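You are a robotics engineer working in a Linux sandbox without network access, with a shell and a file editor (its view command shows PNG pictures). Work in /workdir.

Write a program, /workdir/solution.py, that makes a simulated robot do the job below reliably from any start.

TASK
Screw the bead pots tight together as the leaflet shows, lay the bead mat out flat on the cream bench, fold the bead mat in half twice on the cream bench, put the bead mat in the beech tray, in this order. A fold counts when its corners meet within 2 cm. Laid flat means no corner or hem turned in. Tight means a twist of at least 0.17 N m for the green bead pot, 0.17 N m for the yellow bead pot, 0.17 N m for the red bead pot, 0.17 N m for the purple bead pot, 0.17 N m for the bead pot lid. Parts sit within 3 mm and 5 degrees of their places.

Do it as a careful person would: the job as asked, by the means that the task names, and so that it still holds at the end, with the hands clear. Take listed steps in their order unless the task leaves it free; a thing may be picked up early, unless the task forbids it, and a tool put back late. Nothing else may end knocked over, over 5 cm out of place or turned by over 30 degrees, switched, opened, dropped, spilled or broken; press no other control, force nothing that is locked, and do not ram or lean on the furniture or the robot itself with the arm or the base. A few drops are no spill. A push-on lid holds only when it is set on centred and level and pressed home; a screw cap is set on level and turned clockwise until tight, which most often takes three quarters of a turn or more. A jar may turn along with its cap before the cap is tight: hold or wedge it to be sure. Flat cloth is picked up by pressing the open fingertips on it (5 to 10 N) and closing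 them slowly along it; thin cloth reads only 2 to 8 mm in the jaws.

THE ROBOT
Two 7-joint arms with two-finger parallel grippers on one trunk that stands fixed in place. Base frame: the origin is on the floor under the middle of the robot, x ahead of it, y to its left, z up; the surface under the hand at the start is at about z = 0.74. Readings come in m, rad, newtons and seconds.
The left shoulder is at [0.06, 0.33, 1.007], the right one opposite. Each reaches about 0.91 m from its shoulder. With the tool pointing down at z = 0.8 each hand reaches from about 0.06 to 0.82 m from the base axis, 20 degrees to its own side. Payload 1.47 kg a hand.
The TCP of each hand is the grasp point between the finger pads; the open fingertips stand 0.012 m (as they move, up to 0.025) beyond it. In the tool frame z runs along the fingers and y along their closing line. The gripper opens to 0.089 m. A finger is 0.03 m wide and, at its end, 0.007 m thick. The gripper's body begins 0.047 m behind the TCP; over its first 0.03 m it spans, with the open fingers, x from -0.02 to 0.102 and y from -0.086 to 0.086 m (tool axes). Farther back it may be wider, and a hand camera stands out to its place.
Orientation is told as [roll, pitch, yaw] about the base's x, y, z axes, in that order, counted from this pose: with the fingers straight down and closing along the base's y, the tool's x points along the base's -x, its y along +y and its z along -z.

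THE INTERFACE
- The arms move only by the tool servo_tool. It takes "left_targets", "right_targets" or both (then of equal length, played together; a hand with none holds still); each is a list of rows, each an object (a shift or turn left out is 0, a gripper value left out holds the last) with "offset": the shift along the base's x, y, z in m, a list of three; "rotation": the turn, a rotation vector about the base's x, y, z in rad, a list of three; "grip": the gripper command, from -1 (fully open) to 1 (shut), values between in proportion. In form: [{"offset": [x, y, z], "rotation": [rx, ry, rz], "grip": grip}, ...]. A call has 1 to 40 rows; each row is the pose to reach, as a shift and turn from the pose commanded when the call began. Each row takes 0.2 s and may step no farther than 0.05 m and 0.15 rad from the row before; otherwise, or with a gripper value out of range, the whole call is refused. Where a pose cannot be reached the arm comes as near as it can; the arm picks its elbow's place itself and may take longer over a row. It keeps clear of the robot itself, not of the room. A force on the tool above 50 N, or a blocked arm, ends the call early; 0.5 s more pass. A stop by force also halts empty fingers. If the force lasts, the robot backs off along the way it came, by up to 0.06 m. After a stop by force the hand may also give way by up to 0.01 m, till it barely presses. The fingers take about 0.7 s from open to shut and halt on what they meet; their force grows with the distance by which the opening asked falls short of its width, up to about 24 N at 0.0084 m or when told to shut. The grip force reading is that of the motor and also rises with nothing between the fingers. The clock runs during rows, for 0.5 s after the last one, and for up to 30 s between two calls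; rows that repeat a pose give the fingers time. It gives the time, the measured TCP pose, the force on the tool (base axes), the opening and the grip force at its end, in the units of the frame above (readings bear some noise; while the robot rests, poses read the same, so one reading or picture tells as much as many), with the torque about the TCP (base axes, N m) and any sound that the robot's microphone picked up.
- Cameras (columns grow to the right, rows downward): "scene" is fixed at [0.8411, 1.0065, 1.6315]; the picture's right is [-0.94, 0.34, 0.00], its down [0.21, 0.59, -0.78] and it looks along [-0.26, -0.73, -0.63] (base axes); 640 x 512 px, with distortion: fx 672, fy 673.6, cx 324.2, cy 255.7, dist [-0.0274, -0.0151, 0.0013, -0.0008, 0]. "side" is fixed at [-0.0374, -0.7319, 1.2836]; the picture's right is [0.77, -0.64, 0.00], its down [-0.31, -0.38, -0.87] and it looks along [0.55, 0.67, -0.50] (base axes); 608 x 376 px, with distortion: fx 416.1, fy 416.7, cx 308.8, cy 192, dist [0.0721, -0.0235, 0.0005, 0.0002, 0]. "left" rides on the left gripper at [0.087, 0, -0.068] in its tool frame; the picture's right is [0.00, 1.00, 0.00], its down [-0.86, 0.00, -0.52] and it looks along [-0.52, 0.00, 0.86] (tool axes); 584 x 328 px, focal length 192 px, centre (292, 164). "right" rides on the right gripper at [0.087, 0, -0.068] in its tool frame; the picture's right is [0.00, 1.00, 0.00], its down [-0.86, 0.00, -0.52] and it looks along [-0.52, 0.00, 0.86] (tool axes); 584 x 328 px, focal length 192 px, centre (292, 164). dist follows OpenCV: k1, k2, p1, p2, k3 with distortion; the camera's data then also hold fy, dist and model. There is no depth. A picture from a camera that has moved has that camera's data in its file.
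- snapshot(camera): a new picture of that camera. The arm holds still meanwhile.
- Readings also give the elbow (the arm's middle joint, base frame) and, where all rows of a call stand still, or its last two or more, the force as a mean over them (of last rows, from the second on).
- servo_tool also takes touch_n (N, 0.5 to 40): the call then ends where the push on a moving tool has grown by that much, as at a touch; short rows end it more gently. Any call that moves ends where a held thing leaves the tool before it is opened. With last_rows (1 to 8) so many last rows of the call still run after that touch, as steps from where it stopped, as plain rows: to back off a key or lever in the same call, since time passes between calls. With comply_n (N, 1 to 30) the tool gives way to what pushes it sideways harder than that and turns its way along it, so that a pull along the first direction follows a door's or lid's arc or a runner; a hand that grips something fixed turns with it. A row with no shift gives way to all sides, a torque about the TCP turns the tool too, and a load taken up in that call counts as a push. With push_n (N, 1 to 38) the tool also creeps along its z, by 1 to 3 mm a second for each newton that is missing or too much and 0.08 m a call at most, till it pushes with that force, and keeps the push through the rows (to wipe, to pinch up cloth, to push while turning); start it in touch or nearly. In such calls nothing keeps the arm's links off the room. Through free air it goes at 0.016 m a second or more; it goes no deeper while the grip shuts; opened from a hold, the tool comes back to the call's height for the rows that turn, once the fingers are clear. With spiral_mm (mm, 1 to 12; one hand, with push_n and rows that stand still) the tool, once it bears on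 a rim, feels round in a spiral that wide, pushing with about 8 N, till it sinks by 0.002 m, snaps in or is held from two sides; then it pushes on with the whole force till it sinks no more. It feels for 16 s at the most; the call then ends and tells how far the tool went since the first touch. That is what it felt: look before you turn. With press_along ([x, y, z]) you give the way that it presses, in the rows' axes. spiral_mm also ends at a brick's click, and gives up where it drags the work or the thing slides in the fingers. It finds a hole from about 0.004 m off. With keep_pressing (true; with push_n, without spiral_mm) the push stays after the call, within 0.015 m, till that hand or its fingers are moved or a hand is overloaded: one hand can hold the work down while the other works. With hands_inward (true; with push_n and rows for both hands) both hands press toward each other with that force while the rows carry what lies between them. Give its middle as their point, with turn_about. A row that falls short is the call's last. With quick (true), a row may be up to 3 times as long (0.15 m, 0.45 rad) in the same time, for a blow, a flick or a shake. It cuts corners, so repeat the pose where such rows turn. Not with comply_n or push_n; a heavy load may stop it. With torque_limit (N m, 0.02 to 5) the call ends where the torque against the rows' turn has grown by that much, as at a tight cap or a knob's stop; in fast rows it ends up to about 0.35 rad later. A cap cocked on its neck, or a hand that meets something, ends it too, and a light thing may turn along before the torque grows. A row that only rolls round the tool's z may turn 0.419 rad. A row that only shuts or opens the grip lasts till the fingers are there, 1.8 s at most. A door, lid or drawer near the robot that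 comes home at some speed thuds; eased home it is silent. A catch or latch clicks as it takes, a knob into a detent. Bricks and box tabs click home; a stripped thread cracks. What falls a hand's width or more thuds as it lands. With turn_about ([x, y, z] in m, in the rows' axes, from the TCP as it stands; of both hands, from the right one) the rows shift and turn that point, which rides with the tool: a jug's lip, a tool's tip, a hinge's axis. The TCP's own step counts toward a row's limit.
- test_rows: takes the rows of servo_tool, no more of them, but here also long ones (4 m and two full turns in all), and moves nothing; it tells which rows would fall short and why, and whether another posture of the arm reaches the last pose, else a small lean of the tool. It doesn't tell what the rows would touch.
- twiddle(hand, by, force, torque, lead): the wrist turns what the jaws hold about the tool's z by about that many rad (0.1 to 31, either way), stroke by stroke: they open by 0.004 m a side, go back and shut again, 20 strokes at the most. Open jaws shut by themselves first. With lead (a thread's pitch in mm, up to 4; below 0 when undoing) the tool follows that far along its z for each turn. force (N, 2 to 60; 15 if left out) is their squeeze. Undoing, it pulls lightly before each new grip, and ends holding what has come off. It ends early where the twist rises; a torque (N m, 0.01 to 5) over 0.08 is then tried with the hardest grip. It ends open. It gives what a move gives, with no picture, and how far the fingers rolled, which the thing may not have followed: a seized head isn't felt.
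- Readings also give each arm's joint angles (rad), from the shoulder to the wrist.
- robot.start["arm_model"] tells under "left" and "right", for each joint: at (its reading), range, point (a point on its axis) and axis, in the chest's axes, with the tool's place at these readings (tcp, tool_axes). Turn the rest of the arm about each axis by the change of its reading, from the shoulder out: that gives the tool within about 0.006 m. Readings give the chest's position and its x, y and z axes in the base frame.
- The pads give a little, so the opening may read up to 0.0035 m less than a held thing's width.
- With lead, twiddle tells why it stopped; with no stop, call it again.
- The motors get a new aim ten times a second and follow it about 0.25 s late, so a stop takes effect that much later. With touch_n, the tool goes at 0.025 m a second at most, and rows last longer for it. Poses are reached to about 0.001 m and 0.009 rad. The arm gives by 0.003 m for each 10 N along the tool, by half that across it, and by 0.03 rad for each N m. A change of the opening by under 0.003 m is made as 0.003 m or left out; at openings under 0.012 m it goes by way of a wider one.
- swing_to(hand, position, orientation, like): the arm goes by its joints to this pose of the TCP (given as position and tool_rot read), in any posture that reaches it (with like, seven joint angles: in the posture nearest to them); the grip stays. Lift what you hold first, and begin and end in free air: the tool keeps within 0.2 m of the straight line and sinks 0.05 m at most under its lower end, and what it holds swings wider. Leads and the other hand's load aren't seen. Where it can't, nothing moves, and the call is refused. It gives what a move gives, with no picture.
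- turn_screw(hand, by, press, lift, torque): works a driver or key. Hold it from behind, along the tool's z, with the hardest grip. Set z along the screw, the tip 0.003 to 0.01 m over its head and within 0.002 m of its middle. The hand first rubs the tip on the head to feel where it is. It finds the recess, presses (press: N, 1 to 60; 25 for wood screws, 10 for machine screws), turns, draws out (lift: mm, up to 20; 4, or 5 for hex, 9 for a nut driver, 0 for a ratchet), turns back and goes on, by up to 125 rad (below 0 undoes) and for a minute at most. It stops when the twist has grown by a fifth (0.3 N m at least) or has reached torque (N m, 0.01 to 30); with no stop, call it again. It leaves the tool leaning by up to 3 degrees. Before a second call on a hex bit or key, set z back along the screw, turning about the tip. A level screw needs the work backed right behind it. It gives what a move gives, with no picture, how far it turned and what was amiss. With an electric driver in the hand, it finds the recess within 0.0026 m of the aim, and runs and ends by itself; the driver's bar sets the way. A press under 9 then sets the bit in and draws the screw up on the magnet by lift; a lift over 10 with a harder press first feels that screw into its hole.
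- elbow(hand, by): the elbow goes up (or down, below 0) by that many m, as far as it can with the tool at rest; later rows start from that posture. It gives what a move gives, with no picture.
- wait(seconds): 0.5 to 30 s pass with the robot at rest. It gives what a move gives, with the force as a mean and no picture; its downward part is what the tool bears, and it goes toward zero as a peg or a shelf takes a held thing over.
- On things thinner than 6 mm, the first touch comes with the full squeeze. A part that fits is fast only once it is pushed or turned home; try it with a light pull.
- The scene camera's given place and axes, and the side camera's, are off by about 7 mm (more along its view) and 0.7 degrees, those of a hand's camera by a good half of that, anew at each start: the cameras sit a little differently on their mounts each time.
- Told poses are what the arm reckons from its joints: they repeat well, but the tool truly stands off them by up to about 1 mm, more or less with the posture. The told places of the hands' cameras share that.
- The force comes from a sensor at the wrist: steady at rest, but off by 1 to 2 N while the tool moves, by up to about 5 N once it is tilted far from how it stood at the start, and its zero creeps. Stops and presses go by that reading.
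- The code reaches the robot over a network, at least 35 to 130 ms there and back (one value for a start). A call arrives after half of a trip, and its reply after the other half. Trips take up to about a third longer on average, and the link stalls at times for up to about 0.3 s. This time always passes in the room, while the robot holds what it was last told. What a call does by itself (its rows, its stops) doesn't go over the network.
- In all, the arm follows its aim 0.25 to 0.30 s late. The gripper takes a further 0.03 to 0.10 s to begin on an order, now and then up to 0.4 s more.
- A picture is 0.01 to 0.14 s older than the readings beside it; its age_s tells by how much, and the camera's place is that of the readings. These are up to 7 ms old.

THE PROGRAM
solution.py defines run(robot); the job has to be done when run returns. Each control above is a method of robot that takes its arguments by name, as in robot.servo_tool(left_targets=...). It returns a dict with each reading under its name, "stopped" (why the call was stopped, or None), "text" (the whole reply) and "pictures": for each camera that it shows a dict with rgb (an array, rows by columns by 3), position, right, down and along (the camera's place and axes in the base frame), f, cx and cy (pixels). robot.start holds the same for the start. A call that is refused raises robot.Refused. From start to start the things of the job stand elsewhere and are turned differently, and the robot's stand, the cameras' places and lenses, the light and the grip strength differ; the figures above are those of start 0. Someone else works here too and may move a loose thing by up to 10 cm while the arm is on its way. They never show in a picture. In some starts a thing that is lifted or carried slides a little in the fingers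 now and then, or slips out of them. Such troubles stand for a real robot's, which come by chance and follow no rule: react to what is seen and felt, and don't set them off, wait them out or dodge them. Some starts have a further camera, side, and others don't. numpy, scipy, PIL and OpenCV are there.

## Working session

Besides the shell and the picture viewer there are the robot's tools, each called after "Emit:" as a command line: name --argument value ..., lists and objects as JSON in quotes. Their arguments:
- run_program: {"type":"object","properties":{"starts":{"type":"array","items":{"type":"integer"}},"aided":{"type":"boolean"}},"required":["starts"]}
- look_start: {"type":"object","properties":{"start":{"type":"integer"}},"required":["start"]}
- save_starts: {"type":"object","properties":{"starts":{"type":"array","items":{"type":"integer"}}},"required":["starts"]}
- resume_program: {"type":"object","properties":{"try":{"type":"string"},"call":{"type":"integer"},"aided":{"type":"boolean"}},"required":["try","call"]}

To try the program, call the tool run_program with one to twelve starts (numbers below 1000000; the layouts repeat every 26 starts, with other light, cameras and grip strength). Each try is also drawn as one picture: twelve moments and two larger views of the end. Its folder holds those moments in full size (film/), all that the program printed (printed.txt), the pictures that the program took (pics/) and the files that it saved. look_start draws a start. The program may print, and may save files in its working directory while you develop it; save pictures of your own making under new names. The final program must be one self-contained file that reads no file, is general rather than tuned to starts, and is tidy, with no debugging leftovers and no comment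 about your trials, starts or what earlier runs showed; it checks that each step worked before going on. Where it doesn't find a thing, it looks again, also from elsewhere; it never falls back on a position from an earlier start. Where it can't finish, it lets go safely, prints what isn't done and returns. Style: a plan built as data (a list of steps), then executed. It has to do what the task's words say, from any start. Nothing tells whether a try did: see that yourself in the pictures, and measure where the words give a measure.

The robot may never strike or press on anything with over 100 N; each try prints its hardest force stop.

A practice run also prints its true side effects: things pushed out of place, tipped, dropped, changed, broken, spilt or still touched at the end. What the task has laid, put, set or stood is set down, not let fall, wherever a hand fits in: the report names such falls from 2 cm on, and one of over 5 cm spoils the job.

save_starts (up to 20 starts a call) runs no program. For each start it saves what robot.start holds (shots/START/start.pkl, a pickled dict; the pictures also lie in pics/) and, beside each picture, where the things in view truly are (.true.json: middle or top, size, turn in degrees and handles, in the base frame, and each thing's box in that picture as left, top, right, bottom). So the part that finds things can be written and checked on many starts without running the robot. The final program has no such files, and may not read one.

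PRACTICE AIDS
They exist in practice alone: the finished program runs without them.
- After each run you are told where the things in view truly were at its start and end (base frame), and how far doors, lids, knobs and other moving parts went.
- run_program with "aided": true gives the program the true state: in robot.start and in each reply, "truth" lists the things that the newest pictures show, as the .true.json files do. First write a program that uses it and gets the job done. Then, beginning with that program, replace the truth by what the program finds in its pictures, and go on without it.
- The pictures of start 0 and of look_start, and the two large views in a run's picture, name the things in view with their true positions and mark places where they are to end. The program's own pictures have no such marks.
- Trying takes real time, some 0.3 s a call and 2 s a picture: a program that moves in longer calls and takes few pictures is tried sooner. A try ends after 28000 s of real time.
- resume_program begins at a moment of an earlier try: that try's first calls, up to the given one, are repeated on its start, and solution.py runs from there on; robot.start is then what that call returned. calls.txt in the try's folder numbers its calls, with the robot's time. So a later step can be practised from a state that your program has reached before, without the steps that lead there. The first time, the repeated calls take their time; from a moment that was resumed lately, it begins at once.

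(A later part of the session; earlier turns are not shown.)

```bash
cd /workdir/dev; wc -l src/*.py; cat src/80_mat.py
```

```text
    74 src/00_head.py
   235 src/10_motion.py
   141 src/20_view.py
   252 src/30_find.py
    95 src/35_shape.py
   124 src/40_scene.py
   200 src/50_worker.py
   367 src/60_pots.py
   275 src/70_cloth.py
   451 src/80_mat.py
    63 src/90_plan.py
  2277 total
# ---------------------------------------------------------------- laying the mat flat

MAT_DIAGONAL = math.hypot(MAT_LONG, MAT_SHORT)
TIP_DEPTH = 0.026
LAYING_MOVES = 40


def square_to(way):
    return np.array([-way[1], way[0]])


def tip_pinch(xy, inward):
    return Pinch(xy + TIP_DEPTH * inward, square_to(inward), 0.044)


def hem_pinch(tip, partner):
    """A pinch by a corner that closes along the hem which leads to another corner."""
    arm, other = tip.arms_toward(partner)
    along = unit(partner - tip.xy)
    inward = square_to(along) * np.sign(square_to(along) @ other)
    along = arm if abs(arm @ inward) < 0.2 else along
    return Pinch(tip.xy + 0.046 * along + 0.018 * inward, -along, 0.04, one_sided=True)


def loose_tip(worker, shape):
    """The tip of a heap that is most likely a corner of the mat and that the left hand can get at."""
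    scene = worker.scene

    def merit(tip):
        inside = tip.xy + TIP_DEPTH * tip.inward
        cramped = max(0.06 - scene.gap(np.array([*above(inside, 0.02), 0.0])), 0, scene.bench.outside(inside) + 0.02)
        trails = tip.angle < 2.0 and tip.inward @ worker.trailing < -0.6
        return (dist(tip.xy, shape.centre) - 0.04 * max(tip.angle - 1.6, 0) + 0.12 * trails - 3 * cramped
                + 3 * min(spare_reach("left", above(inside, 0.03)), 0))

    return max(shape.tips(widest=math.pi), key=merit)


def trail_out(worker, tip):
    """Hangs the mat by a tip and trails it out to the left; returns the tip at its far end."""
    arms, scene = worker.arms, worker.scene
    end = np.array([scene.bench.low[0] + 0.14, min(scene.bench.high[1] - 0.07, mat_line(scene) + 0.36, 0.64)])
    worker.rest("right")
    pinch(worker, {"left": tip_pinch(tip.xy, tip.inward)})
    hang_by_one(worker, "left", end - 0.52 * ALONG_Y, MAT_DIAGONAL + 0.005, -math.pi / 2 - heading(tip.inward))
    lay_down(worker, "left", end, ALONG_Y, 0.52)
    shape = outline_of_mat(worker, look_down(worker, {"right": end - 0.36 * ALONG_Y}))
    if not shape.found:
        raise Setback("the bead mat's far end is not to be seen")
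    return max(shape.tips(widest=math.pi), key=lambda far: dist(far.xy, arms.at("left")[:2]))


def hang_diagonal(worker, shape):
    """Finds a diagonal by trailing the mat, draws it taut and lays it down, so that the other corners trail."""
    tip = trail_out(worker, loose_tip(worker, shape))
    diagonal = worker.arms.at("left")[:2] - tip.xy
    if diagonal[1] < 0.2:
        raise Setback("the bead mat stays bunched up")
    pinch(worker, {"right": tip_pinch(tip.xy, unit(tip.inward + unit(diagonal)))})
    hang_by_two(worker, 0.1, 0.26, slack=0.012)
    draw_taut(worker, MAT_DIAGONAL - 2 * TIP_DEPTH - 0.008, 2.0)
    draw_along(worker, ((-0.05, 0.26), (-0.05, 0.16), (0.1, 0.06), (0.225, DRAG_HEIGHT)))
    spread_out(worker, SIDES)


def hem_flaw(hem):
    """How unlike a long hem that lies straight the line between two tips is."""
    left, right = hem
    bends = [math.acos(min(tip.arms_toward(other.xy)[0] @ unit(other.xy - tip.xy), 1)) for tip, other in (hem, hem[::-1])]
    return (sum(bends) + 0.7 * sum(abs(tip.angle - math.pi / 2) for tip in hem)
            + 15 * abs(dist(left.xy, right.xy) - MAT_LONG + 0.005))


def crossing(hem, other):
    """Where two hems cross, well away from their ends; or None."""
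    a, b, c, d = (tip.xy for tip in (*hem, *other))
    shares = np.linalg.lstsq(np.array([b - a, c - d]).T, c - a, rcond=None)[0]
    return a + shares[0] * (b - a) if np.abs(shares - 0.5).max() < 0.42 else None


def hem_shows(view, hem, notch):
    """How clearly a hem shows, near a notch in the outline, as a dark line on the layer under it."""
    way, cell = unit(hem[0].xy - hem[1].xy), 0.0006
    along, across = np.meshgrid(np.arange(-0.1, 0.1, cell), np.arange(-0.016, 0.016, cell), indexing="ij")
    points = above(notch + along[..., None] * way + across[..., None] * square_to(way), 0.003)
    on_mat = ndimage.minimum_filter(view.sample(mat_share(view) * view.clear, points) > 0.6, 15)
    lines = on_mat * ndimage.gaussian_filter(view.sample(view.light, points), (2, 1.6), order=(0, 2))
    best = np.zeros(lines.shape[1])
    for row in lines[::5]:
        best = ndimage.maximum_filter1d(best, 3) + row
    note("shows", round(best.max(), 3), hem[0].xy.round(2), hem[1].xy.round(2))  # dev
    return best.max()


def graspable(scene, hem):
    """Whether two corners lie so that each hand can get at one."""
    left, right = (tip.xy for tip in hem)
    return (dist(left, right) > 0.26 and unit(left - right)[1] > 0.4
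            and all(scene.bench.outside(tip.xy + TIP_DEPTH * tip.inward) < -0.008
                    and spare_reach(side, above(tip.xy, 0.03)) > -0.08 for side, tip in zip(SIDES, hem)))


def free_hem(worker, shape):
    """Two corners, the left one first, with a long hem between them that nothing lies on; or None."""
    def flaw(hem):
        return hem_flaw(hem) + 0.8 * (worker.trailing @ (hem[0].xy + hem[1].xy - 2 * shape.centre) < 0)

    hems = sorted(itertools.combinations(sorted(shape.tips(), key=lambda tip: -tip.xy[1]), 2), key=flaw)
    note("hems", [(round(float(flaw(hem)), 2), (hem[0].xy * 100).round().tolist(), (hem[1].xy * 100).round().tolist()) for hem in hems[:2]])  # dev
    if not hems or flaw(hems[0]) > 2.0:
        return None
    best = hems[0]
    for rival in hems[1:]:
        notch = crossing(best, rival)
        if notch is not None and hem_flaw(rival) < 2.6 and 0.4 < shape.share < 0.7:
            view = look_down(worker, {"left" if notch[1] > 0 else "right": notch}, 0.085)[0]
            show_notch(view, notch)  # dev
            best = max((best, rival), key=lambda hem: hem_shows(view, hem, notch))
            break
    return best if graspable(worker.scene, best) else None


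def lay_by_hem(worker, shape, hem, overturn=False):
    """Hangs the mat by a long hem and lays it out with that hem leading, if need be on its other face."""
    left, right = hem
    near = square_to(left.xy - right.xy) @ (shape.centre - right.xy) < 0 and not overturn
    pinch(worker, {"left": hem_pinch(left, right.xy), "right": hem_pinch(right, left.xy)})
    hang_by_two(worker, 0.32 if near else 0.1, 0.28, slack=0.012)
    draw_taut(worker, MAT_LONG - 0.06, 1.2)
    if near:
        draw_along(worker, ((0.32, 0.27), (0.2, 0.2), (0.07, DRAG_HEIGHT + 0.012), (0.045, DRAG_HEIGHT)))
        spread_out(worker, SIDES)
    elif overturn:
        draw_along(worker, ((-0.07, 0.27), (-0.07, 0.19), (0.17, 0.07), (0.25, 0.055)))
        release(worker, SIDES)
    else:
        draw_along(worker, ((-0.03, 0.27), (-0.03, 0.17), (0.17, DRAG_HEIGHT + 0.012), (0.275, DRAG_HEIGHT)))
        spread_out(worker, SIDES)


def scrape(worker, shape, hem):
    """Draws the mat by its sound hem over the bench's edge, which opens a flap under it or turns that one up."""
    left, right = hem
    lay_by_hem(worker, shape, hem, overturn=square_to(left.xy - right.xy) @ (shape.centre - right.xy) < 0)


def sound_hem(worker, shape):
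    """The long hem that has no blunt corner, or None."""
    for ends in ([0, 1], [3, 2]):
        if not shape.blunt[ends].any():
            hem = tuple(min(shape.tips(), key=lambda tip: dist(tip.xy, corner)) for corner in shape.corners[ends])
            if hem_flaw(hem) < 1.2 and graspable(worker.scene, hem):
                return hem
    return None


def brush(worker, shape):
    """Brushes outward just above the mat where most of a corner is missing, to turn back a flap that lies on top."""
    creases = [(shape.rim[np.argmin(np.linalg.norm(shape.rim - corner, axis=1))], corner) for corner in shape.box.corners]
    crease, corner = max(creases, key=lambda pair: dist(*pair))
    way, side = unit(corner - crease), "left" if corner[1] > shape.centre[1] else "right"
    worker.rest(other_side(side))
    poses = touch_poses(worker, {side: (2 * crease - corner - 0.035 * way, way)}, 0.0)
    touch_down(worker, poses)
    end = leaned(side, poses[side].over(corner))
    worker.arms.go(side, end, end.raised(0.07), step=0.012)


def smooth(worker, shape):
    """Strokes the two corners of the side that lacks most apart."""
    first = np.argmax(shape.lacks)
    ends = sorted(shape.corners[[first, (first + 1) % 4]], key=heading, reverse=True)
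    strokes = {}
    for side, corner, other in zip(SIDES, ends, ends[::-1]):
        outward = unit(corner - shape.centre)
        strokes[side] = corner - 0.024 * outward, 0.03 * unit(unit(corner - other) + 0.25 * outward)
    stroke(worker, strokes)


def fetch(worker, shape):
    """Lifts the mat off the tray and lays it on the bench."""
    worker.rest("left")
    pinch(worker, {"right": Pinch(shape.centre, ALONG_Y)})
    hang_by_one(worker, "right", shape.centre, 0.3, 0.0)
    abandon_mat(worker)


def next_move(worker, shape, moves, gain):
    """What to do next to a mat that has had some moves, with the arguments for it; None once it lies flat."""
    bench = worker.scene.bench
    strokes = len(list(itertools.takewhile(lambda move: move is smooth, reversed(moves))))
    spread = shape.share > 0.86 and bench.outside(shape.rim).max() < 0.01 and shape.rim[:, 0].max() < bench.low[0] + 0.34
    note("flat?", round(shape.share, 3), (shape.lacks * 1000).round(), round(shape.dents * 1000), shape.blunt * 1)  # dev
    if worker.scene.tray.outside(shape.centre) < 0.03:
        return fetch, ()
    if spread and shape.blunt.any() and (shape.lacks.max() > 0.0155 or shape.dents > 0.014):
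        if moves[-1:] != [brush]:
            return brush, ()
        if scrape not in moves[-3:] and (hem := sound_hem(worker, shape)):
            return scrape, (hem,)
    elif spread:
        if shape.share > 0.955 and shape.lacks.max() < 0.013 + 0.001 * strokes and shape.dents < 0.011 + 0.001 * strokes:
            return None
        if strokes < 3 and shape.lacks.max() < 0.045 and (not strokes or gain > 0.01 or shape.lacks.max() < 0.025):
            return smooth, ()
    strip = shape.share > 0.47 and shape.box.size[0] * shape.box.size[1] < 0.6 * MAT_LONG * MAT_SHORT
    hopeful = strip or shape.share > 0.65 or moves[-1:] in ([hang_diagonal], [scrape]) or (moves and gain > 0.06)
    since = list(itertools.takewhile(lambda move: move is not hang_diagonal, reversed(moves)))
    if hopeful and since.count(lay_by_hem) < 4 and (hem := free_hem(worker, shape)):
        return lay_by_hem, (hem,)
    return hang_diagonal, ()


def lay_flat(worker):
    """Hangs the mat by a diagonal, then by its long hems, and smooths it, till all of it lies open."""
    moves, share = [], 0.0
    for _ in range(LAYING_MOVES):
        shape = see_mat(worker)
        choice, share = next_move(worker, shape, moves, shape.share - share), shape.share
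        if choice is None:
            return
        move, arguments = choice
        moves.append(move)
        note("ACT", move.__name__.split("_")[-1])  # dev
        try:
            move(worker, shape, *arguments)
        except Setback:
            note("setback", sys.exc_info()[1])  # dev
            abandon_mat(worker)
    raise Trouble("the bead mat would not lie flat")


# ---------------------------------------------------------------- folding the mat and putting it away

OVERHANG, FROM_HEM, SCOOP_TILT = 0.028, 0.05, 0.98


def see_tray(worker):
    """Looks at the tray from above, from more places if it is not where it was."""
    scene, views = worker.scene, []
    for aside in (0.0, 0.12, -0.12):
        views += look_down(worker, {"right": scene.tray.centre + aside * ALONG_Y})
        if tray := find_tray(views, scene.bench, scene.tray):
            note("tray", tray.centre, round(tray.yaw, 3), DEV["truth"].get("beech tray", {}).get("centre"), DEV["truth"].get("beech tray", {}).get("yaw"))  # dev
            scene.tray = tray
            return tray
    raise Trouble("the tray is nowhere to be seen")


def left_rim(tray):
    """The middle of the tray's left rim, and the way that leads out of the tray over it."""
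    out, depth = max(((toward(tray.yaw + turn * math.pi / 2), tray.size[turn % 2]) for turn in range(4)),
                     key=lambda option: option[0][1])
    return tray.centre + out * depth / 2, out


def strip_place(scene):
    """Where the middle of the first fold is to lie, and the way along it from the tray."""
    rim, out = left_rim(scene.tray)
    along = unit(out + ALONG_Y)
    slide = np.clip(scene.bench.low[0] + 0.17 - (rim + 0.14 * along)[0], -0.05, 0.05)
    middle = rim - slide * square_to(out) + (MAT_LONG / 2 - OVERHANG) * along
    return middle - (MAT_SHORT / 4 - 0.01) * square_to(along), along


def check_fold(shape, size):
    """Layers that miss each other make the outline larger than the packet, or dent it."""
    over = shape.box.size - size
    note("folded?", (over * 1000).round(1), round(shape.share, 3), round(shape.dents * 1000), layers(), "GAP", gaps())  # dev
    if over.max() > 0.016 or over.min() < -0.022 or shape.dents > 0.016:
        raise Setback("the corners of the fold do not meet")


def lopsided(worker, side):
    """How much more of the mat lies beyond a hand that pinches its middle line than before it."""
    arms, view = worker.arms, worker.look(side)
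    inward = unit(arms.at(other_side(side)) - arms.at(side))[:2]
    depths, spans = np.meshgrid(np.arange(0.01, 0.06, 0.01), np.arange(0.06, 0.16, 0.001), indexing="ij")
    beyond, before = (view.sample(mat_share(view), above(arms.at(side)[:2] + depths[..., None] * inward + sign * spans[..., None]
                                                         * square_to(inward) * OUTWARD[side], 0.002)) > 0.5 for sign in (1, -1))
    return 0.001 * np.median(beyond.sum(1) - before.sum(1))


def fold_lengthwise(worker):
    """Lifts the mat by its middle line, so that the halves hang together, and lays it with one end on the tray's rim."""
    DEV["turn"] = 0.0  # dev
    see_tray(worker)
    near_left, near_right, far_right, far_left = see_mat(worker).corners
    name_layers(far_left, near_left, near_right, far_right)  # dev
    ends = {"left": (near_left + far_left) / 2, "right": (near_right + far_right) / 2}
    along = unit(ends["left"] - ends["right"])
    pinch(worker, {side: Pinch(end - 0.02 * OUTWARD[side] * along + 0.003 * square_to(along), square_to(along))
                   for side, end in ends.items()})
    misses = [lopsided(worker, side) for side in SIDES]
    note("lopsided", np.array(misses) * 1000, true_flanks(worker))  # dev
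    if max(map(abs, misses)) > 0.02:
        raise Setback("the bead mat was not taken by its middle")
    lay_strip(worker)
    check_fold(see_mat(worker), (MAT_LONG + 0.005, MAT_SHORT / 2 + 0.005))


def lay_strip(worker):
    """Lowers the doubled mat beside the bench and draws it over the edge to its place."""
    scene = worker.scene
    end, along = strip_place(scene)
    way, angle = -square_to(along), heading(along)
    start = end - way * (end[0] - scene.bench.low[0] + 0.045) / way[0]
    middle, first_angle, _ = hands_line(worker.arms)
    swing(worker, [(*middle, first_angle, 0.18), (*start, math.pi / 2, 0.19), (*start, math.pi / 2, 0.1)], settle=1)
    swing(worker, [(*(start + 0.1 * way), angle, DRAG_HEIGHT + 0.012), (*end, angle, DRAG_HEIGHT)],
          step=0.022, settle=1, right_higher=TRAY_HEIGHT + 0.003)
    note("drawn", layers(True), on_rim(worker))  # dev
    slip_off(worker, way, 0.02)
    scene.mat_at, worker.trailing = end - 0.05 * way, unit(ALONG_Y - ALONG_X)


def slanting(side, tip, height, way, tilt, width=0.0):
    """A hand with its lower fingertip at a place and its fingers slanting down along a way, or against it if tilt < 0."""
    pose = Pose(np.zeros(3), wrap(heading(way) - math.pi / 2) + OUTWARD[side] * math.pi, width=width, roll=-tilt)
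    _, across, along = pose.axes.T
    return replace(pose, at=above(tip, height) - tip_length(width) * along + width / 2 * across * np.sign(across[2]))


def drawn_off(pose):
    """Where a slanting hand stands once it has left the edge that it held."""
    return pose.over(pose.at[:2] - 0.032 * unit(pose.axes[:2, 2]), pose.height + 0.037)


def slanted(side, tip, height, way, tilt):
    """A shut hand that slants as much as its reach allows, up to a tilt."""
    poses = [slanting(side, tip, height, way, less) for less in np.linspace(tilt, math.copysign(0.15, tilt), 14)]
    return next((pose for pose in poses if reaches(side, pose, drawn_off(pose))), poses[-1])


def scoop(worker, side, way, tilt, run, rise):
    """Runs the lower fingertip under an edge of the mat and shuts the jaws while it rises; stations are (place, height)."""
    arms, width = worker.arms, 0.05
    start, *under = (slanting(side, *station, way, tilt, width) for station in run)
    worker.travel(side, start.raised(0.08), settle=0)
    if (arms.go(side, start.raised(0.02), step=0.02) or arms.go(side, start, step=0.005, touch_n=10)
            or arms.go(side, *under, step=0.008, settle=1)):
        raise Setback("a hand cannot get at the edge of the bead mat")
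    closeup(worker, side)  # dev
    arms.go(side, *(slanting(side, (x, y), height, way, tilt, opening) for x, y, height, opening in
                    np.linspace((*run[-1][0], run[-1][1], width), (*rise[0], rise[1], 0.0), 5)[1:]), settle=3)
    worker.pinches[side] = Pinch(rise[0], way)
    note("scooped", side, arms.opening(side), arms.read(side, "ft_force"), layers(True), on_rim(worker))  # dev
    return pinching(worker, side)


def draw_off(worker, side, width):
    """Opens a slanting hand a little and draws it off the mat."""
    arms = worker.arms
    pose = arms.pose(side)
    back = drawn_off(pose)
    arms.go(side, pose.raised(0.003, width=width / 2), pose.raised(0.005, width=width), settle=1)
    arms.go(side, back, back.raised(0.05, roll=pose.roll * 0.6), leaned(side, back.raised(0.1, roll=0.0)), step=0.02)
    worker.pinches.clear()


def fold_across(worker):
    """Takes both layers of the end that lies on the tray's rim and turns them over, like a page, on to the other end."""
    scene = worker.scene
    strip = see_mat(worker)
    near_left, _, _, far_left = strip.corners
    rim, out = left_rim(scene.tray)
    along = toward(strip.box.yaw)
    raised = Shape(look_down(worker, {"right": strip.corners[1] + 0.05 * ALONG_X}, 0.16), Grid.around(rim, 0.16, 0.002), 0.026).rim
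    near_right, far_right = (raised[np.argmax(raised @ (sign * square_to(along) - along))] for sign in (1, -1))
    edge = near_right + FROM_HEM * unit(far_right - near_right)
    overhang = (rim - edge) @ out / (along @ out)
    tip, goal = edge + (overhang - 0.011) * along, near_left + FROM_HEM * unit(far_left - near_left)
    note("end", "overhang", overhang, "held", MAT_LONG - dist(tip, goal), on_rim(worker))  # dev
    if not 0.008 < overhang < 0.05:
        raise Setback("the end of the bead mat does not lie on the tray's rim")
    goal = goal - (MAT_LONG - dist(tip, goal) + F2["extra"]) * along
    side = "right" if reaches("right", slanted("right", goal, 0.02, along, -0.8)) else "left"
    last = slanted(side, goal, 0.02, along, -0.8).roll
    worker.rest(other_side(side))
    if not scoop(worker, side, along, SCOOP_TILT, ((edge - 0.015 * along, 0.0122), (tip, 0.0122)), (tip, 0.028)):
        raise Setback("the end of the bead mat could not be taken")
    turn = [slanting(side, tip + (goal - tip) * (1 - math.cos(math.pi * share)) / 2,
                     0.03 - 0.011 * share + 0.115 * math.sin(math.pi * share), along,
                     SCOOP_TILT - (SCOOP_TILT + last) * share) for share in np.linspace(0.1, 1, 10)]
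    move_mat(worker, {side: [worker.arms.pose(side).raised(0.012), *turn]}, step=0.02, settle=1, upright=False)
    note("turned", last, layers(True))  # dev
    draw_off(worker, side, 0.016)
    note("off", layers(True), tops())  # dev
    worker.rest("right")
    corner = near_left + 0.02 * unit(far_left - near_left)
    iron(worker, "left", corner - 0.095 * along, corner - 0.012 * along)
    scene.mat_at = goal - 0.06 * along
    check_fold(see_mat(worker), (MAT_LONG / 2, MAT_SHORT / 2))


def iron(worker, side, start, end):
    """Brushes along just over the packet with shut fingertips, which lays a curled hem down, and presses that flat."""
    arms = worker.arms
    pose = touch_poses(worker, {side: (start, unit(end - start))}, 0.0)[side].raised(0.008)
    touch_down(worker, {side: pose})
    arms.go(side, leaned(side, pose.over(end)), step=0.012)
    arms.rows(side, [{}] * 8, push_n=8)
    arms.go(side, arms.pose(side).raised(0.01), arms.pose(side).raised(0.07), step=0.02)
    note("ironed", layers(True))  # dev


@contextlib.contextmanager
def pinned(worker, xy, way):
    """Meanwhile the left hand's fingertips, slanting against a way, hold the mat down, if they get there."""
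    arms = worker.arms
    poses = (slanting("left", xy + back * way, 0.003, way, -tilt)
             for back in (0.0, 0.03, 0.06) for tilt in np.arange(0.55, 1.05, 0.05))
    pose = next((pose for pose in poses if reaches("left", pose, pose.raised(0.06))), None)
    if pose and not worker.travel("left", pose.raised(0.06), settle=0):
        arms.go("left", pose.raised(0.02), step=0.015)
        arms.go("left", pose, step=0.005, settle=1, touch_n=4)
    note("pin", pose and pose.roll, arms.read("left", "ft_force"), arms.pose("left").height, layers(True))  # dev
    yield
    arms.go("left", arms.pose("left").raised(0.05), step=0.02)
    worker.rest("left")


def put_in_tray(worker):
    """Takes the packet by its fold and draws it over the tray's rim, so that its layers trail together."""
    tray, tilt, depth = see_tray(worker), 0.85, 0.018
    packet = see_mat(worker).box
    along, (_, out) = toward(packet.yaw), left_rim(tray)
    nose = packet.place((-packet.size[0] / 2, 0.0))
    tip = nose + depth * along
    worker.rest("right")
    with pinned(worker, nose + 0.085 * along, along):
        taken = scoop(worker, "right", along, tilt, ((nose - 0.012 * along, 0.0065), (tip, 0.0065)), (tip, 0.0125))
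    if not taken:
        raise Setback("the folded bead mat could not be taken")
    end = tray.centre - (MAT_LONG / 4 - depth + 0.002) * out + square_to(out) * np.clip(tray.centre[0] - 0.52, 0, 0.03)
    stations = ((tip - 0.04 * along, 0.075, along, tilt), (end + 0.19 * out, 0.075, out, SCOOP_TILT),
                (end + 0.09 * out, 0.075, out, SCOOP_TILT), (end + 0.02 * out, 0.045, out, 0.9), (end, 0.024, out, 0.8))
    DEV["turn"] = heading(out) - packet.yaw  # dev
    move_mat(worker, {"right": [slanted("right", *station) for station in stations]},
             step=0.018, settle=1, upright=False)
    note("laid", worker.arms.read("right", "ft_force"), layers(True))  # dev
    draw_off(worker, "right", 0.02)
    worker.scene.mat_at = tray.centre
    shape = see_mat(worker, TRAY_FLOOR + 0.004)
    note("in tray", tray.outside(shape.rim).max())  # dev
    check_fold(shape, (MAT_LONG / 2, MAT_SHORT / 2))
    if tray.outside(shape.rim).max() > 0:
        raise Setback("the bead mat hangs over the tray's rim")


F2 = dict(extra=0.006)
```

```bash
cd /workdir/dev; cat src/70_cloth.py; cat src/90_plan.py
```

```text
# ---------------------------------------------------------------- handling the mat

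DRAG_HEIGHT = 0.031
ALONG_X, ALONG_Y = np.eye(2)


@dataclass(frozen=True)
class Pinch:
    """Where the fingers meet and which way they open; if it is one-sided, only the finger ahead moves."""
    xy: np.ndarray
    across: np.ndarray
    width: float = 0.04
    one_sided: bool = False

    @property
    def slide(self):
        """The hand's shift for each unit by which the jaws open."""
        return self.across / 2 * self.one_sided


def bring_hands(worker, poses):
    """Brings one or both hands to their poses through free air; a hand that is in the way goes first."""
    arms = worker.arms
    for side in sorted(poses, key=lambda side: -dist(poses[side].at, arms.at(other_side(side)))):
        other = other_side(side)
        if dist(poses[side].at[:2], arms.at(other)[:2]) < 0.2 and not pinching(worker, other) and (
                other not in poses or dist(poses[other].at, arms.at(other)) > 0.01):
            worker.rest(other)
        worker.travel(side, poses[side], settle=0)


def look_down(worker, spots, height=0.25):
    """Views of the bench from above, {side: place to look at}."""
    poses = {}
    for side, xy in spots.items():
        pose = Pose(above((max(xy[0] + 0.07, 0.22 + 0.8 * height), xy[1]), height), 0.0, 0.4, 0.0)
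        while not reaches(side, pose):
            pose = pose.over(pose.at[:2] + 0.02 * unit(SHOULDER[side][:2] - pose.at[:2]), pitch=pose.pitch * 0.85)
        poses[side] = replace(pose, yaw=float(np.clip(0.0, *yaw_range(side, pose.at))))
    bring_hands(worker, poses)
    worker.arms.follow({side: [pose] for side, pose in poses.items()}, settle=1)
    return [worker.look(side) for side in spots]


def outline_of_mat(worker, views, height=0.002):
    scene = worker.scene
    shape = Shape(views, Grid(scene.bench.low - 0.04, scene.bench.high - (0.06, 0.0), 0.002), height)
    if shape.found:
        scene.note_mat(shape.grid.value(shape.mask, scene.grid.points) > 0.5)
    show(worker, views, shape)  # dev
    return shape


def see_mat(worker, height=0.002):
    """Looks at the mat with both hands empty, from more places till all of it is seen."""
    scene, views = worker.scene, []
    for forward, aside in ((0.0, 0.0), (-0.06, 0.06), (0.05, -0.06), (0.0, 0.35), (0.0, -0.35)):
        x, y = scene.mat_at + (forward, aside)
        sides = [side for side in SIDES if OUTWARD[side] * y > -0.22]
        views += look_down(worker, {side: (x, y + OUTWARD[side] * 0.13 * (len(sides) - 1)) for side in sides})
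        shape = outline_of_mat(worker, views, height)
        if shape.whole or (shape.found and scene.bench.outside(shape.rim).max() > 0):
            break
    if not shape.found:
        raise Trouble("the bead mat is nowhere to be seen")
    return shape


def pinching(worker, side):
    return side in worker.pinches and 0.0006 < worker.arms.opening(side) < 0.022


def touch_poses(worker, spots, width, margin=REACH_MARGIN, dip=0.0):
    """Poses with the fingertips just over the bench, {side: (place, way in which the jaws open)}, that have room.

    With a dip, the hand is rolled by that angle, so that the finger ahead is the lower one.
    """
    def options(side, xy, across):
        for yaw in yaws_like(side, xy, heading(across) + math.pi / 2, math.pi):
            pose = leaned(side, Pose(above(xy, tip_length(width) + 0.004), yaw, width=width), margin)
            yield replace(pose, roll=dip * (square_to(across) @ toward(yaw))) if dip else pose

    def cost(poses):
        balls = {side: hand_balls([pose], width)[0] for side, pose in poses.items()}
        gap = min(worker.scene.gap(own[own[:, 3] > 0.01]).min() for own in balls.values())
        balls = {side: balls.get(side, worker.balls(side)) for side in SIDES}
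        return (100 * max(0.02 - gap, 0) + 100 * max(0.04 - apart(*balls.values()).min(), 0)
                + 0.1 * sum(abs(pose.yaw - OUTWARD[side] * (math.pi if dip else 1.2)) for side, pose in poses.items()))

    choices = itertools.product(*(options(side, *spot) for side, spot in spots.items()))
    return min((dict(zip(spots, poses)) for poses in choices), key=cost)


def touch_down(worker, poses):
    """Lowers the hands to their poses, or till they bear on the mat."""
    arms = worker.arms
    bring_hands(worker, {side: pose.raised(0.07) for side, pose in poses.items()})
    arms.follow({side: [pose.raised(0.025)] for side, pose in poses.items()}, step=0.025, settle=1)
    if any(dist(arms.at(side), pose.raised(0.025).at) > 0.012 for side, pose in poses.items()):
        raise Setback("a hand cannot get at the bead mat")
    arms.follow({side: [pose] for side, pose in poses.items()}, step=0.005, settle=1, touch_n=12)


def work_jaws(arms, slides, widths, force):
    """Presses the fingertips on and takes the jaws through some openings, while each hand slides along."""
    arms.call("servo_tool", push_n=force, **{
        f"{side}_targets": [{}] * 4 + [{"grip": grip_value(width), "offset": [*(slide * (width - widths[0])), 0.0]}
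                                       for width in (*widths[1:], widths[-1])] for side, slide in slides.items()})


def pinch(worker, pinches, dip=0.0):
    """Pinches the mat, {side: Pinch}; a hand that comes up empty tries once more, wider and harder."""
    arms = worker.arms
    for wider in (0.0, 0.015):
        empty = {side: grip for side, grip in pinches.items() if not pinching(worker, side)}
        if empty:
            width = min(max(grip.width for grip in empty.values()) + wider, FULL_OPENING)
            touch_down(worker, touch_poses(worker, {side: (grip.xy + grip.slide * width, grip.across)
                                                    for side, grip in empty.items()}, width, dip=dip))
            work_jaws(arms, {side: grip.slide for side, grip in empty.items()}, np.linspace(width, 0, 8 + 4 * (width > 0.06)),
                      10 if wider else 8)
            worker.pinches.update(empty)
            arms.follow({side: [arms.pose(side).raised(0.012)] for side in empty}, step=0.012)
            note("pinched", {side: (arms.opening(side), round(arms.pose(side).height, 4)) for side in empty})  # dev
    if not all(pinching(worker, side) for side in pinches):
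        raise Setback("the bead mat could not be pinched")


def move_mat(worker, paths, step=0.03, settle=0, upright=True):
    """Takes the pinching hands through lists of poses."""
    stopped = worker.arms.persist(paths, step, settle, upright)
    if not all(pinching(worker, side) for side in paths):
        raise Setback("the bead mat slipped from the fingers")
    if stopped:
        raise Setback("a hand could not follow its way with the bead mat")


def turned_yaw(side, xy, yaw):
    """The yaw in the wrist's range that is the same as a yaw, or nearest to it."""
    low, high = yaw_range(side, xy)
    return float(np.clip((low + high) / 2 + wrap(yaw - (low + high) / 2), low - 0.15, high + 0.15))


def hang_by_one(worker, side, xy, height, turn):
    """Lifts the mat with one hand and lets it hang over a place, turned by an angle."""
    pose = worker.arms.pose(side)
    lifted = pose.over(pose.at, height)
    move_mat(worker, {side: [lifted, lifted.over(xy, yaw=turned_yaw(side, xy, pose.yaw + turn))]}, settle=3)


def hands_line(arms):
    """The middle between the hands, the heading from the right one to the left one, and their distance."""
    left, right = (arms.at(side)[:2] for side in SIDES)
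    return (left + right) / 2, math.pi / 2 + wrap(heading(left - right) - math.pi / 2), dist(left, right)


def swing(worker, stations, span=None, step=0.03, settle=0, right_higher=0.0):
    """Takes both pinching hands through stations: (x and y of their middle, heading of their line, height)."""
    poses = {side: worker.arms.pose(side) for side in SIDES}
    middle, angle, now = hands_line(worker.arms)
    stations = np.array([(*middle, angle, poses["left"].height), *stations])
    stations = np.concatenate([np.linspace(a, b, 2 + int(abs(b[2] - a[2]) / 0.3))[1:] for a, b in zip(stations, stations[1:])])
    move_mat(worker, {side: [Pose(above((x, y) + OUTWARD[side] * (span or now) / 2 * toward(turned), height),
                                  pose.yaw + turned - angle).raised(right_higher * (side == "right"))
                             for x, y, turned, height in stations]
                      for side, pose in poses.items()}, step, settle)


def draw_taut(worker, longest, tension):
    """Moves the pinching hands apart till the mat pulls."""
    arms = worker.arms
    poses = {side: arms.pose(side) for side in SIDES}
    _, angle, span = hands_line(arms)
    way = toward(angle)

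    def pull():
        return (arms.read("right", "ft_force") - arms.read("left", "ft_force"))[:2] @ way

    arms.rows("left", [{}] * 3)
    loose, gain, pulls = pull(), 0.0, []
    while span + gain < longest and pull() - loose < tension:
        gain += 0.005 * tension
        move_mat(worker, {side: [pose.over(pose.at[:2] + OUTWARD[side] * gain / 2 * way)]
                          for side, pose in poses.items()}, settle=2)
        pulls.append(round(float(pull() - loose), 1))  # dev
    note("span", span + gain, pulls[-4:], len(pulls), mat_state(True))  # dev


def hang_by_two(worker, ahead, height, slack=0.0):
    """Lifts the mat with both hands and hangs it along the bench's edge, so far ahead of it."""
    middle, angle, span = hands_line(worker.arms)
    place = (worker.scene.bench.low[0] + ahead, mat_line(worker.scene))
    swing(worker, [(*middle, angle, height * 0.9), (*place, math.pi / 2, height)], span - slack, settle=1)


def draw_along(worker, stations):
    """Draws the mat that both hands hold through stations: (distance ahead of the bench's edge, height)."""
    scene = worker.scene
    edge, y = scene.bench.low[0], mat_line(scene)
    swing(worker, [(edge + ahead, y, math.pi / 2, height) for ahead, height in stations], step=0.022, settle=1)
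    worker.trailing = ALONG_X * np.sign(stations[-2][0] - stations[-1][0])
    scene.mat_at = np.array([edge + stations[-1][0], y]) + 0.1 * worker.trailing
    note("laid", mat_state(True))  # dev


def release(worker, sides):
    """Opens the fingers where they are and lifts them clear."""
    arms = worker.arms
    arms.call("servo_tool", **{f"{side}_targets": [{"grip": grip_value(0.035)}] for side in sides})
    arms.follow({side: [arms.pose(side).raised(0.07)] for side in sides}, step=0.03)
    for side in sides:
        del worker.pinches[side]


def lay_down(worker, side, end, way, run):
    """Lowers the mat that hangs from one hand while moving along a way, so that it trails behind."""
    pose = worker.arms.pose(side)
    stations = ((run, pose.height - 0.015), (run - 0.12, pose.height - 0.055), (0.04, DRAG_HEIGHT + 0.008), (0.0, DRAG_HEIGHT))
    note("hung", mat_state(True))  # dev
    move_mat(worker, {side: [pose.over(end - way * back, height) for back, height in stations]}, step=0.025, settle=1)
    worker.scene.mat_at = end - way * pose.height / 2
    note("laid", mat_state(True))  # dev


def spread_out(worker, sides):
    """Lets go by opening the fingertips on the bench, which draws the pleat out again."""
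    arms, slides = worker.arms, {}
    for side in sides:
        across = toward(arms.pose(side).yaw + math.pi / 2)
        outward = np.sign(across @ (arms.at(side) - arms.at(other_side(side)))[:2])
        slides[side] = outward * across / 2 * worker.pinches.pop(side).one_sided
    arms.follow({side: [arms.pose(side).over(arms.at(side), tip_length(0) + 0.003)] for side in sides}, step=0.01)
    work_jaws(arms, slides, np.linspace(0, 0.05, 7), 5)
    arms.follow({side: [arms.pose(side).raised(0.08)] for side in sides}, step=0.03)


def slip_off(worker, way, wipe):
    """Lets go of a fold; the trailing finger stays where it is, then wipes the pleat over."""
    arms, width = worker.arms, 0.027
    rows = [{"grip": grip_value(width * share), "offset": [*(way * width / 2 * share), 0.0]} for share in (0.33, 0.66, 1, 1)]
    rows += [{"offset": [*(way * (width / 2 + wipe * share)), rise]}
             for share, rise in ((0.33, 0.002), (0.66, 0.004), (1, 0.008), (1, 0.04), (1, 0.075))]
    arms.call("servo_tool", **{f"{side}_targets": rows for side in worker.pinches})
    worker.pinches.clear()


def abandon_mat(worker):
    """Brings what a hand still holds of the mat over the bench, lowers it, lets go and lifts the hands clear."""
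    arms, scene = worker.arms, worker.scene
    keeper = next((side for side in SIDES if pinching(worker, side) and arms.pose(side).height > 0.07), None)
    for side in set(worker.pinches) - {keeper}:
        release(worker, [side])
    if keeper:
        pose, outward = arms.pose(keeper), OUTWARD[keeper] * ALONG_Y
        scene.mat_at = np.array([scene.bench.low[0] + 0.17, mat_line(scene)])
        worker.rest(other_side(keeper))
        stations = (pose.at, 0.4), (scene.mat_at - 0.1 * outward, 0.4), (scene.mat_at + 0.2 * outward, 0.05)
        arms.persist({keeper: [pose.over(*station) for station in stations]}, step=0.025)
        release(worker, [keeper])
    for side in SIDES:
        if arms.pose(side).height < 0.1:
            arms.go(side, arms.pose(side).over(arms.at(side), 0.12))


def stroke(worker, strokes, width=0.0, force=4):
    """Presses the fingertips on the mat, abreast if they are open, and draws them along, {side: (start, shift)}."""
    arms = worker.arms
    touch_down(worker, touch_poses(worker, {side: (start, square_to(shift) if width else shift)
                                            for side, (start, shift) in strokes.items()}, width, 0.04))
    arms.call("servo_tool", push_n=force, **{
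        f"{side}_targets": [{}] * 5 + [{"offset": [*(share * shift), 0.0]} for share in np.linspace(0, 1, 7)]
        for side, (_, shift) in strokes.items()})
    arms.follow({side: [arms.pose(side).raised(0.07)] for side in strokes}, step=0.03)


# ---------------------------------------------------------------- the plan

@dataclass(frozen=True)
class Step:
    """What is done, by which action, and the action to go back to after a setback."""
    words: str
    action: object
    arguments: tuple = ()
    back_to: object = None


PLAN = [
    Step("find the things on the bench", survey),
    Step(f"stand the {BLUE.name} in the open", stand_base),
    *(Step(f"screw on the {part.name}", screw_on, (part,)) for part in TOWER[1:]),
    Step("tighten the tower and stand it aside", tighten),
    Step("lay the bead mat out flat", lay_flat),
    Step("fold the bead mat once", fold_lengthwise, back_to=lay_flat),
    Step("fold the bead mat again", fold_across, back_to=lay_flat),
    Step("put the bead mat in the tray", put_in_tray, back_to=lay_flat),
]
SETBACKS = 6


def carry_out(worker, undone):
    """Works off a list of steps, which is kept up to date."""
    setbacks = 0
    while undone:
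        step = undone[0]
        note("STEP", step.words)  # dev
        try:
            step.action(worker, *step.arguments)
            del undone[0]
        except Setback as setback:
            setbacks += 1
            note("SETBACK", setback)  # dev
            if step.back_to is None or setbacks > SETBACKS:
                raise
            print(f"Laying the bead mat out again: {setback}.")
            abandon_mat(worker)
            undone[:] = PLAN[[earlier.action for earlier in PLAN].index(step.back_to):]


def stand_clear(worker):
    """Sets down whatever the hands still hold and lifts them clear."""
    arms = worker.arms
    for side in SIDES:
        if holds(worker, side):
            arms.go(side, arms.pose(side).over(arms.at(side), worker.hang[side] - 0.01), step=0.005, touch_n=3)
            let_go(worker, side)
    abandon_mat(worker)


def run(robot):
    worker, undone = Worker(robot), list(PLAN)
    try:
        carry_out(worker, undone)
        print("The job is done.")
    except (Trouble, robot.Refused) as trouble:
        note("TROUBLE", trouble)  # dev
        print(f"Stopped: {trouble}. Not done: " + "; ".join(step.words for step in undone) + ".")
        with contextlib.suppress(Trouble, robot.Refused):
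            stand_clear(worker)
```

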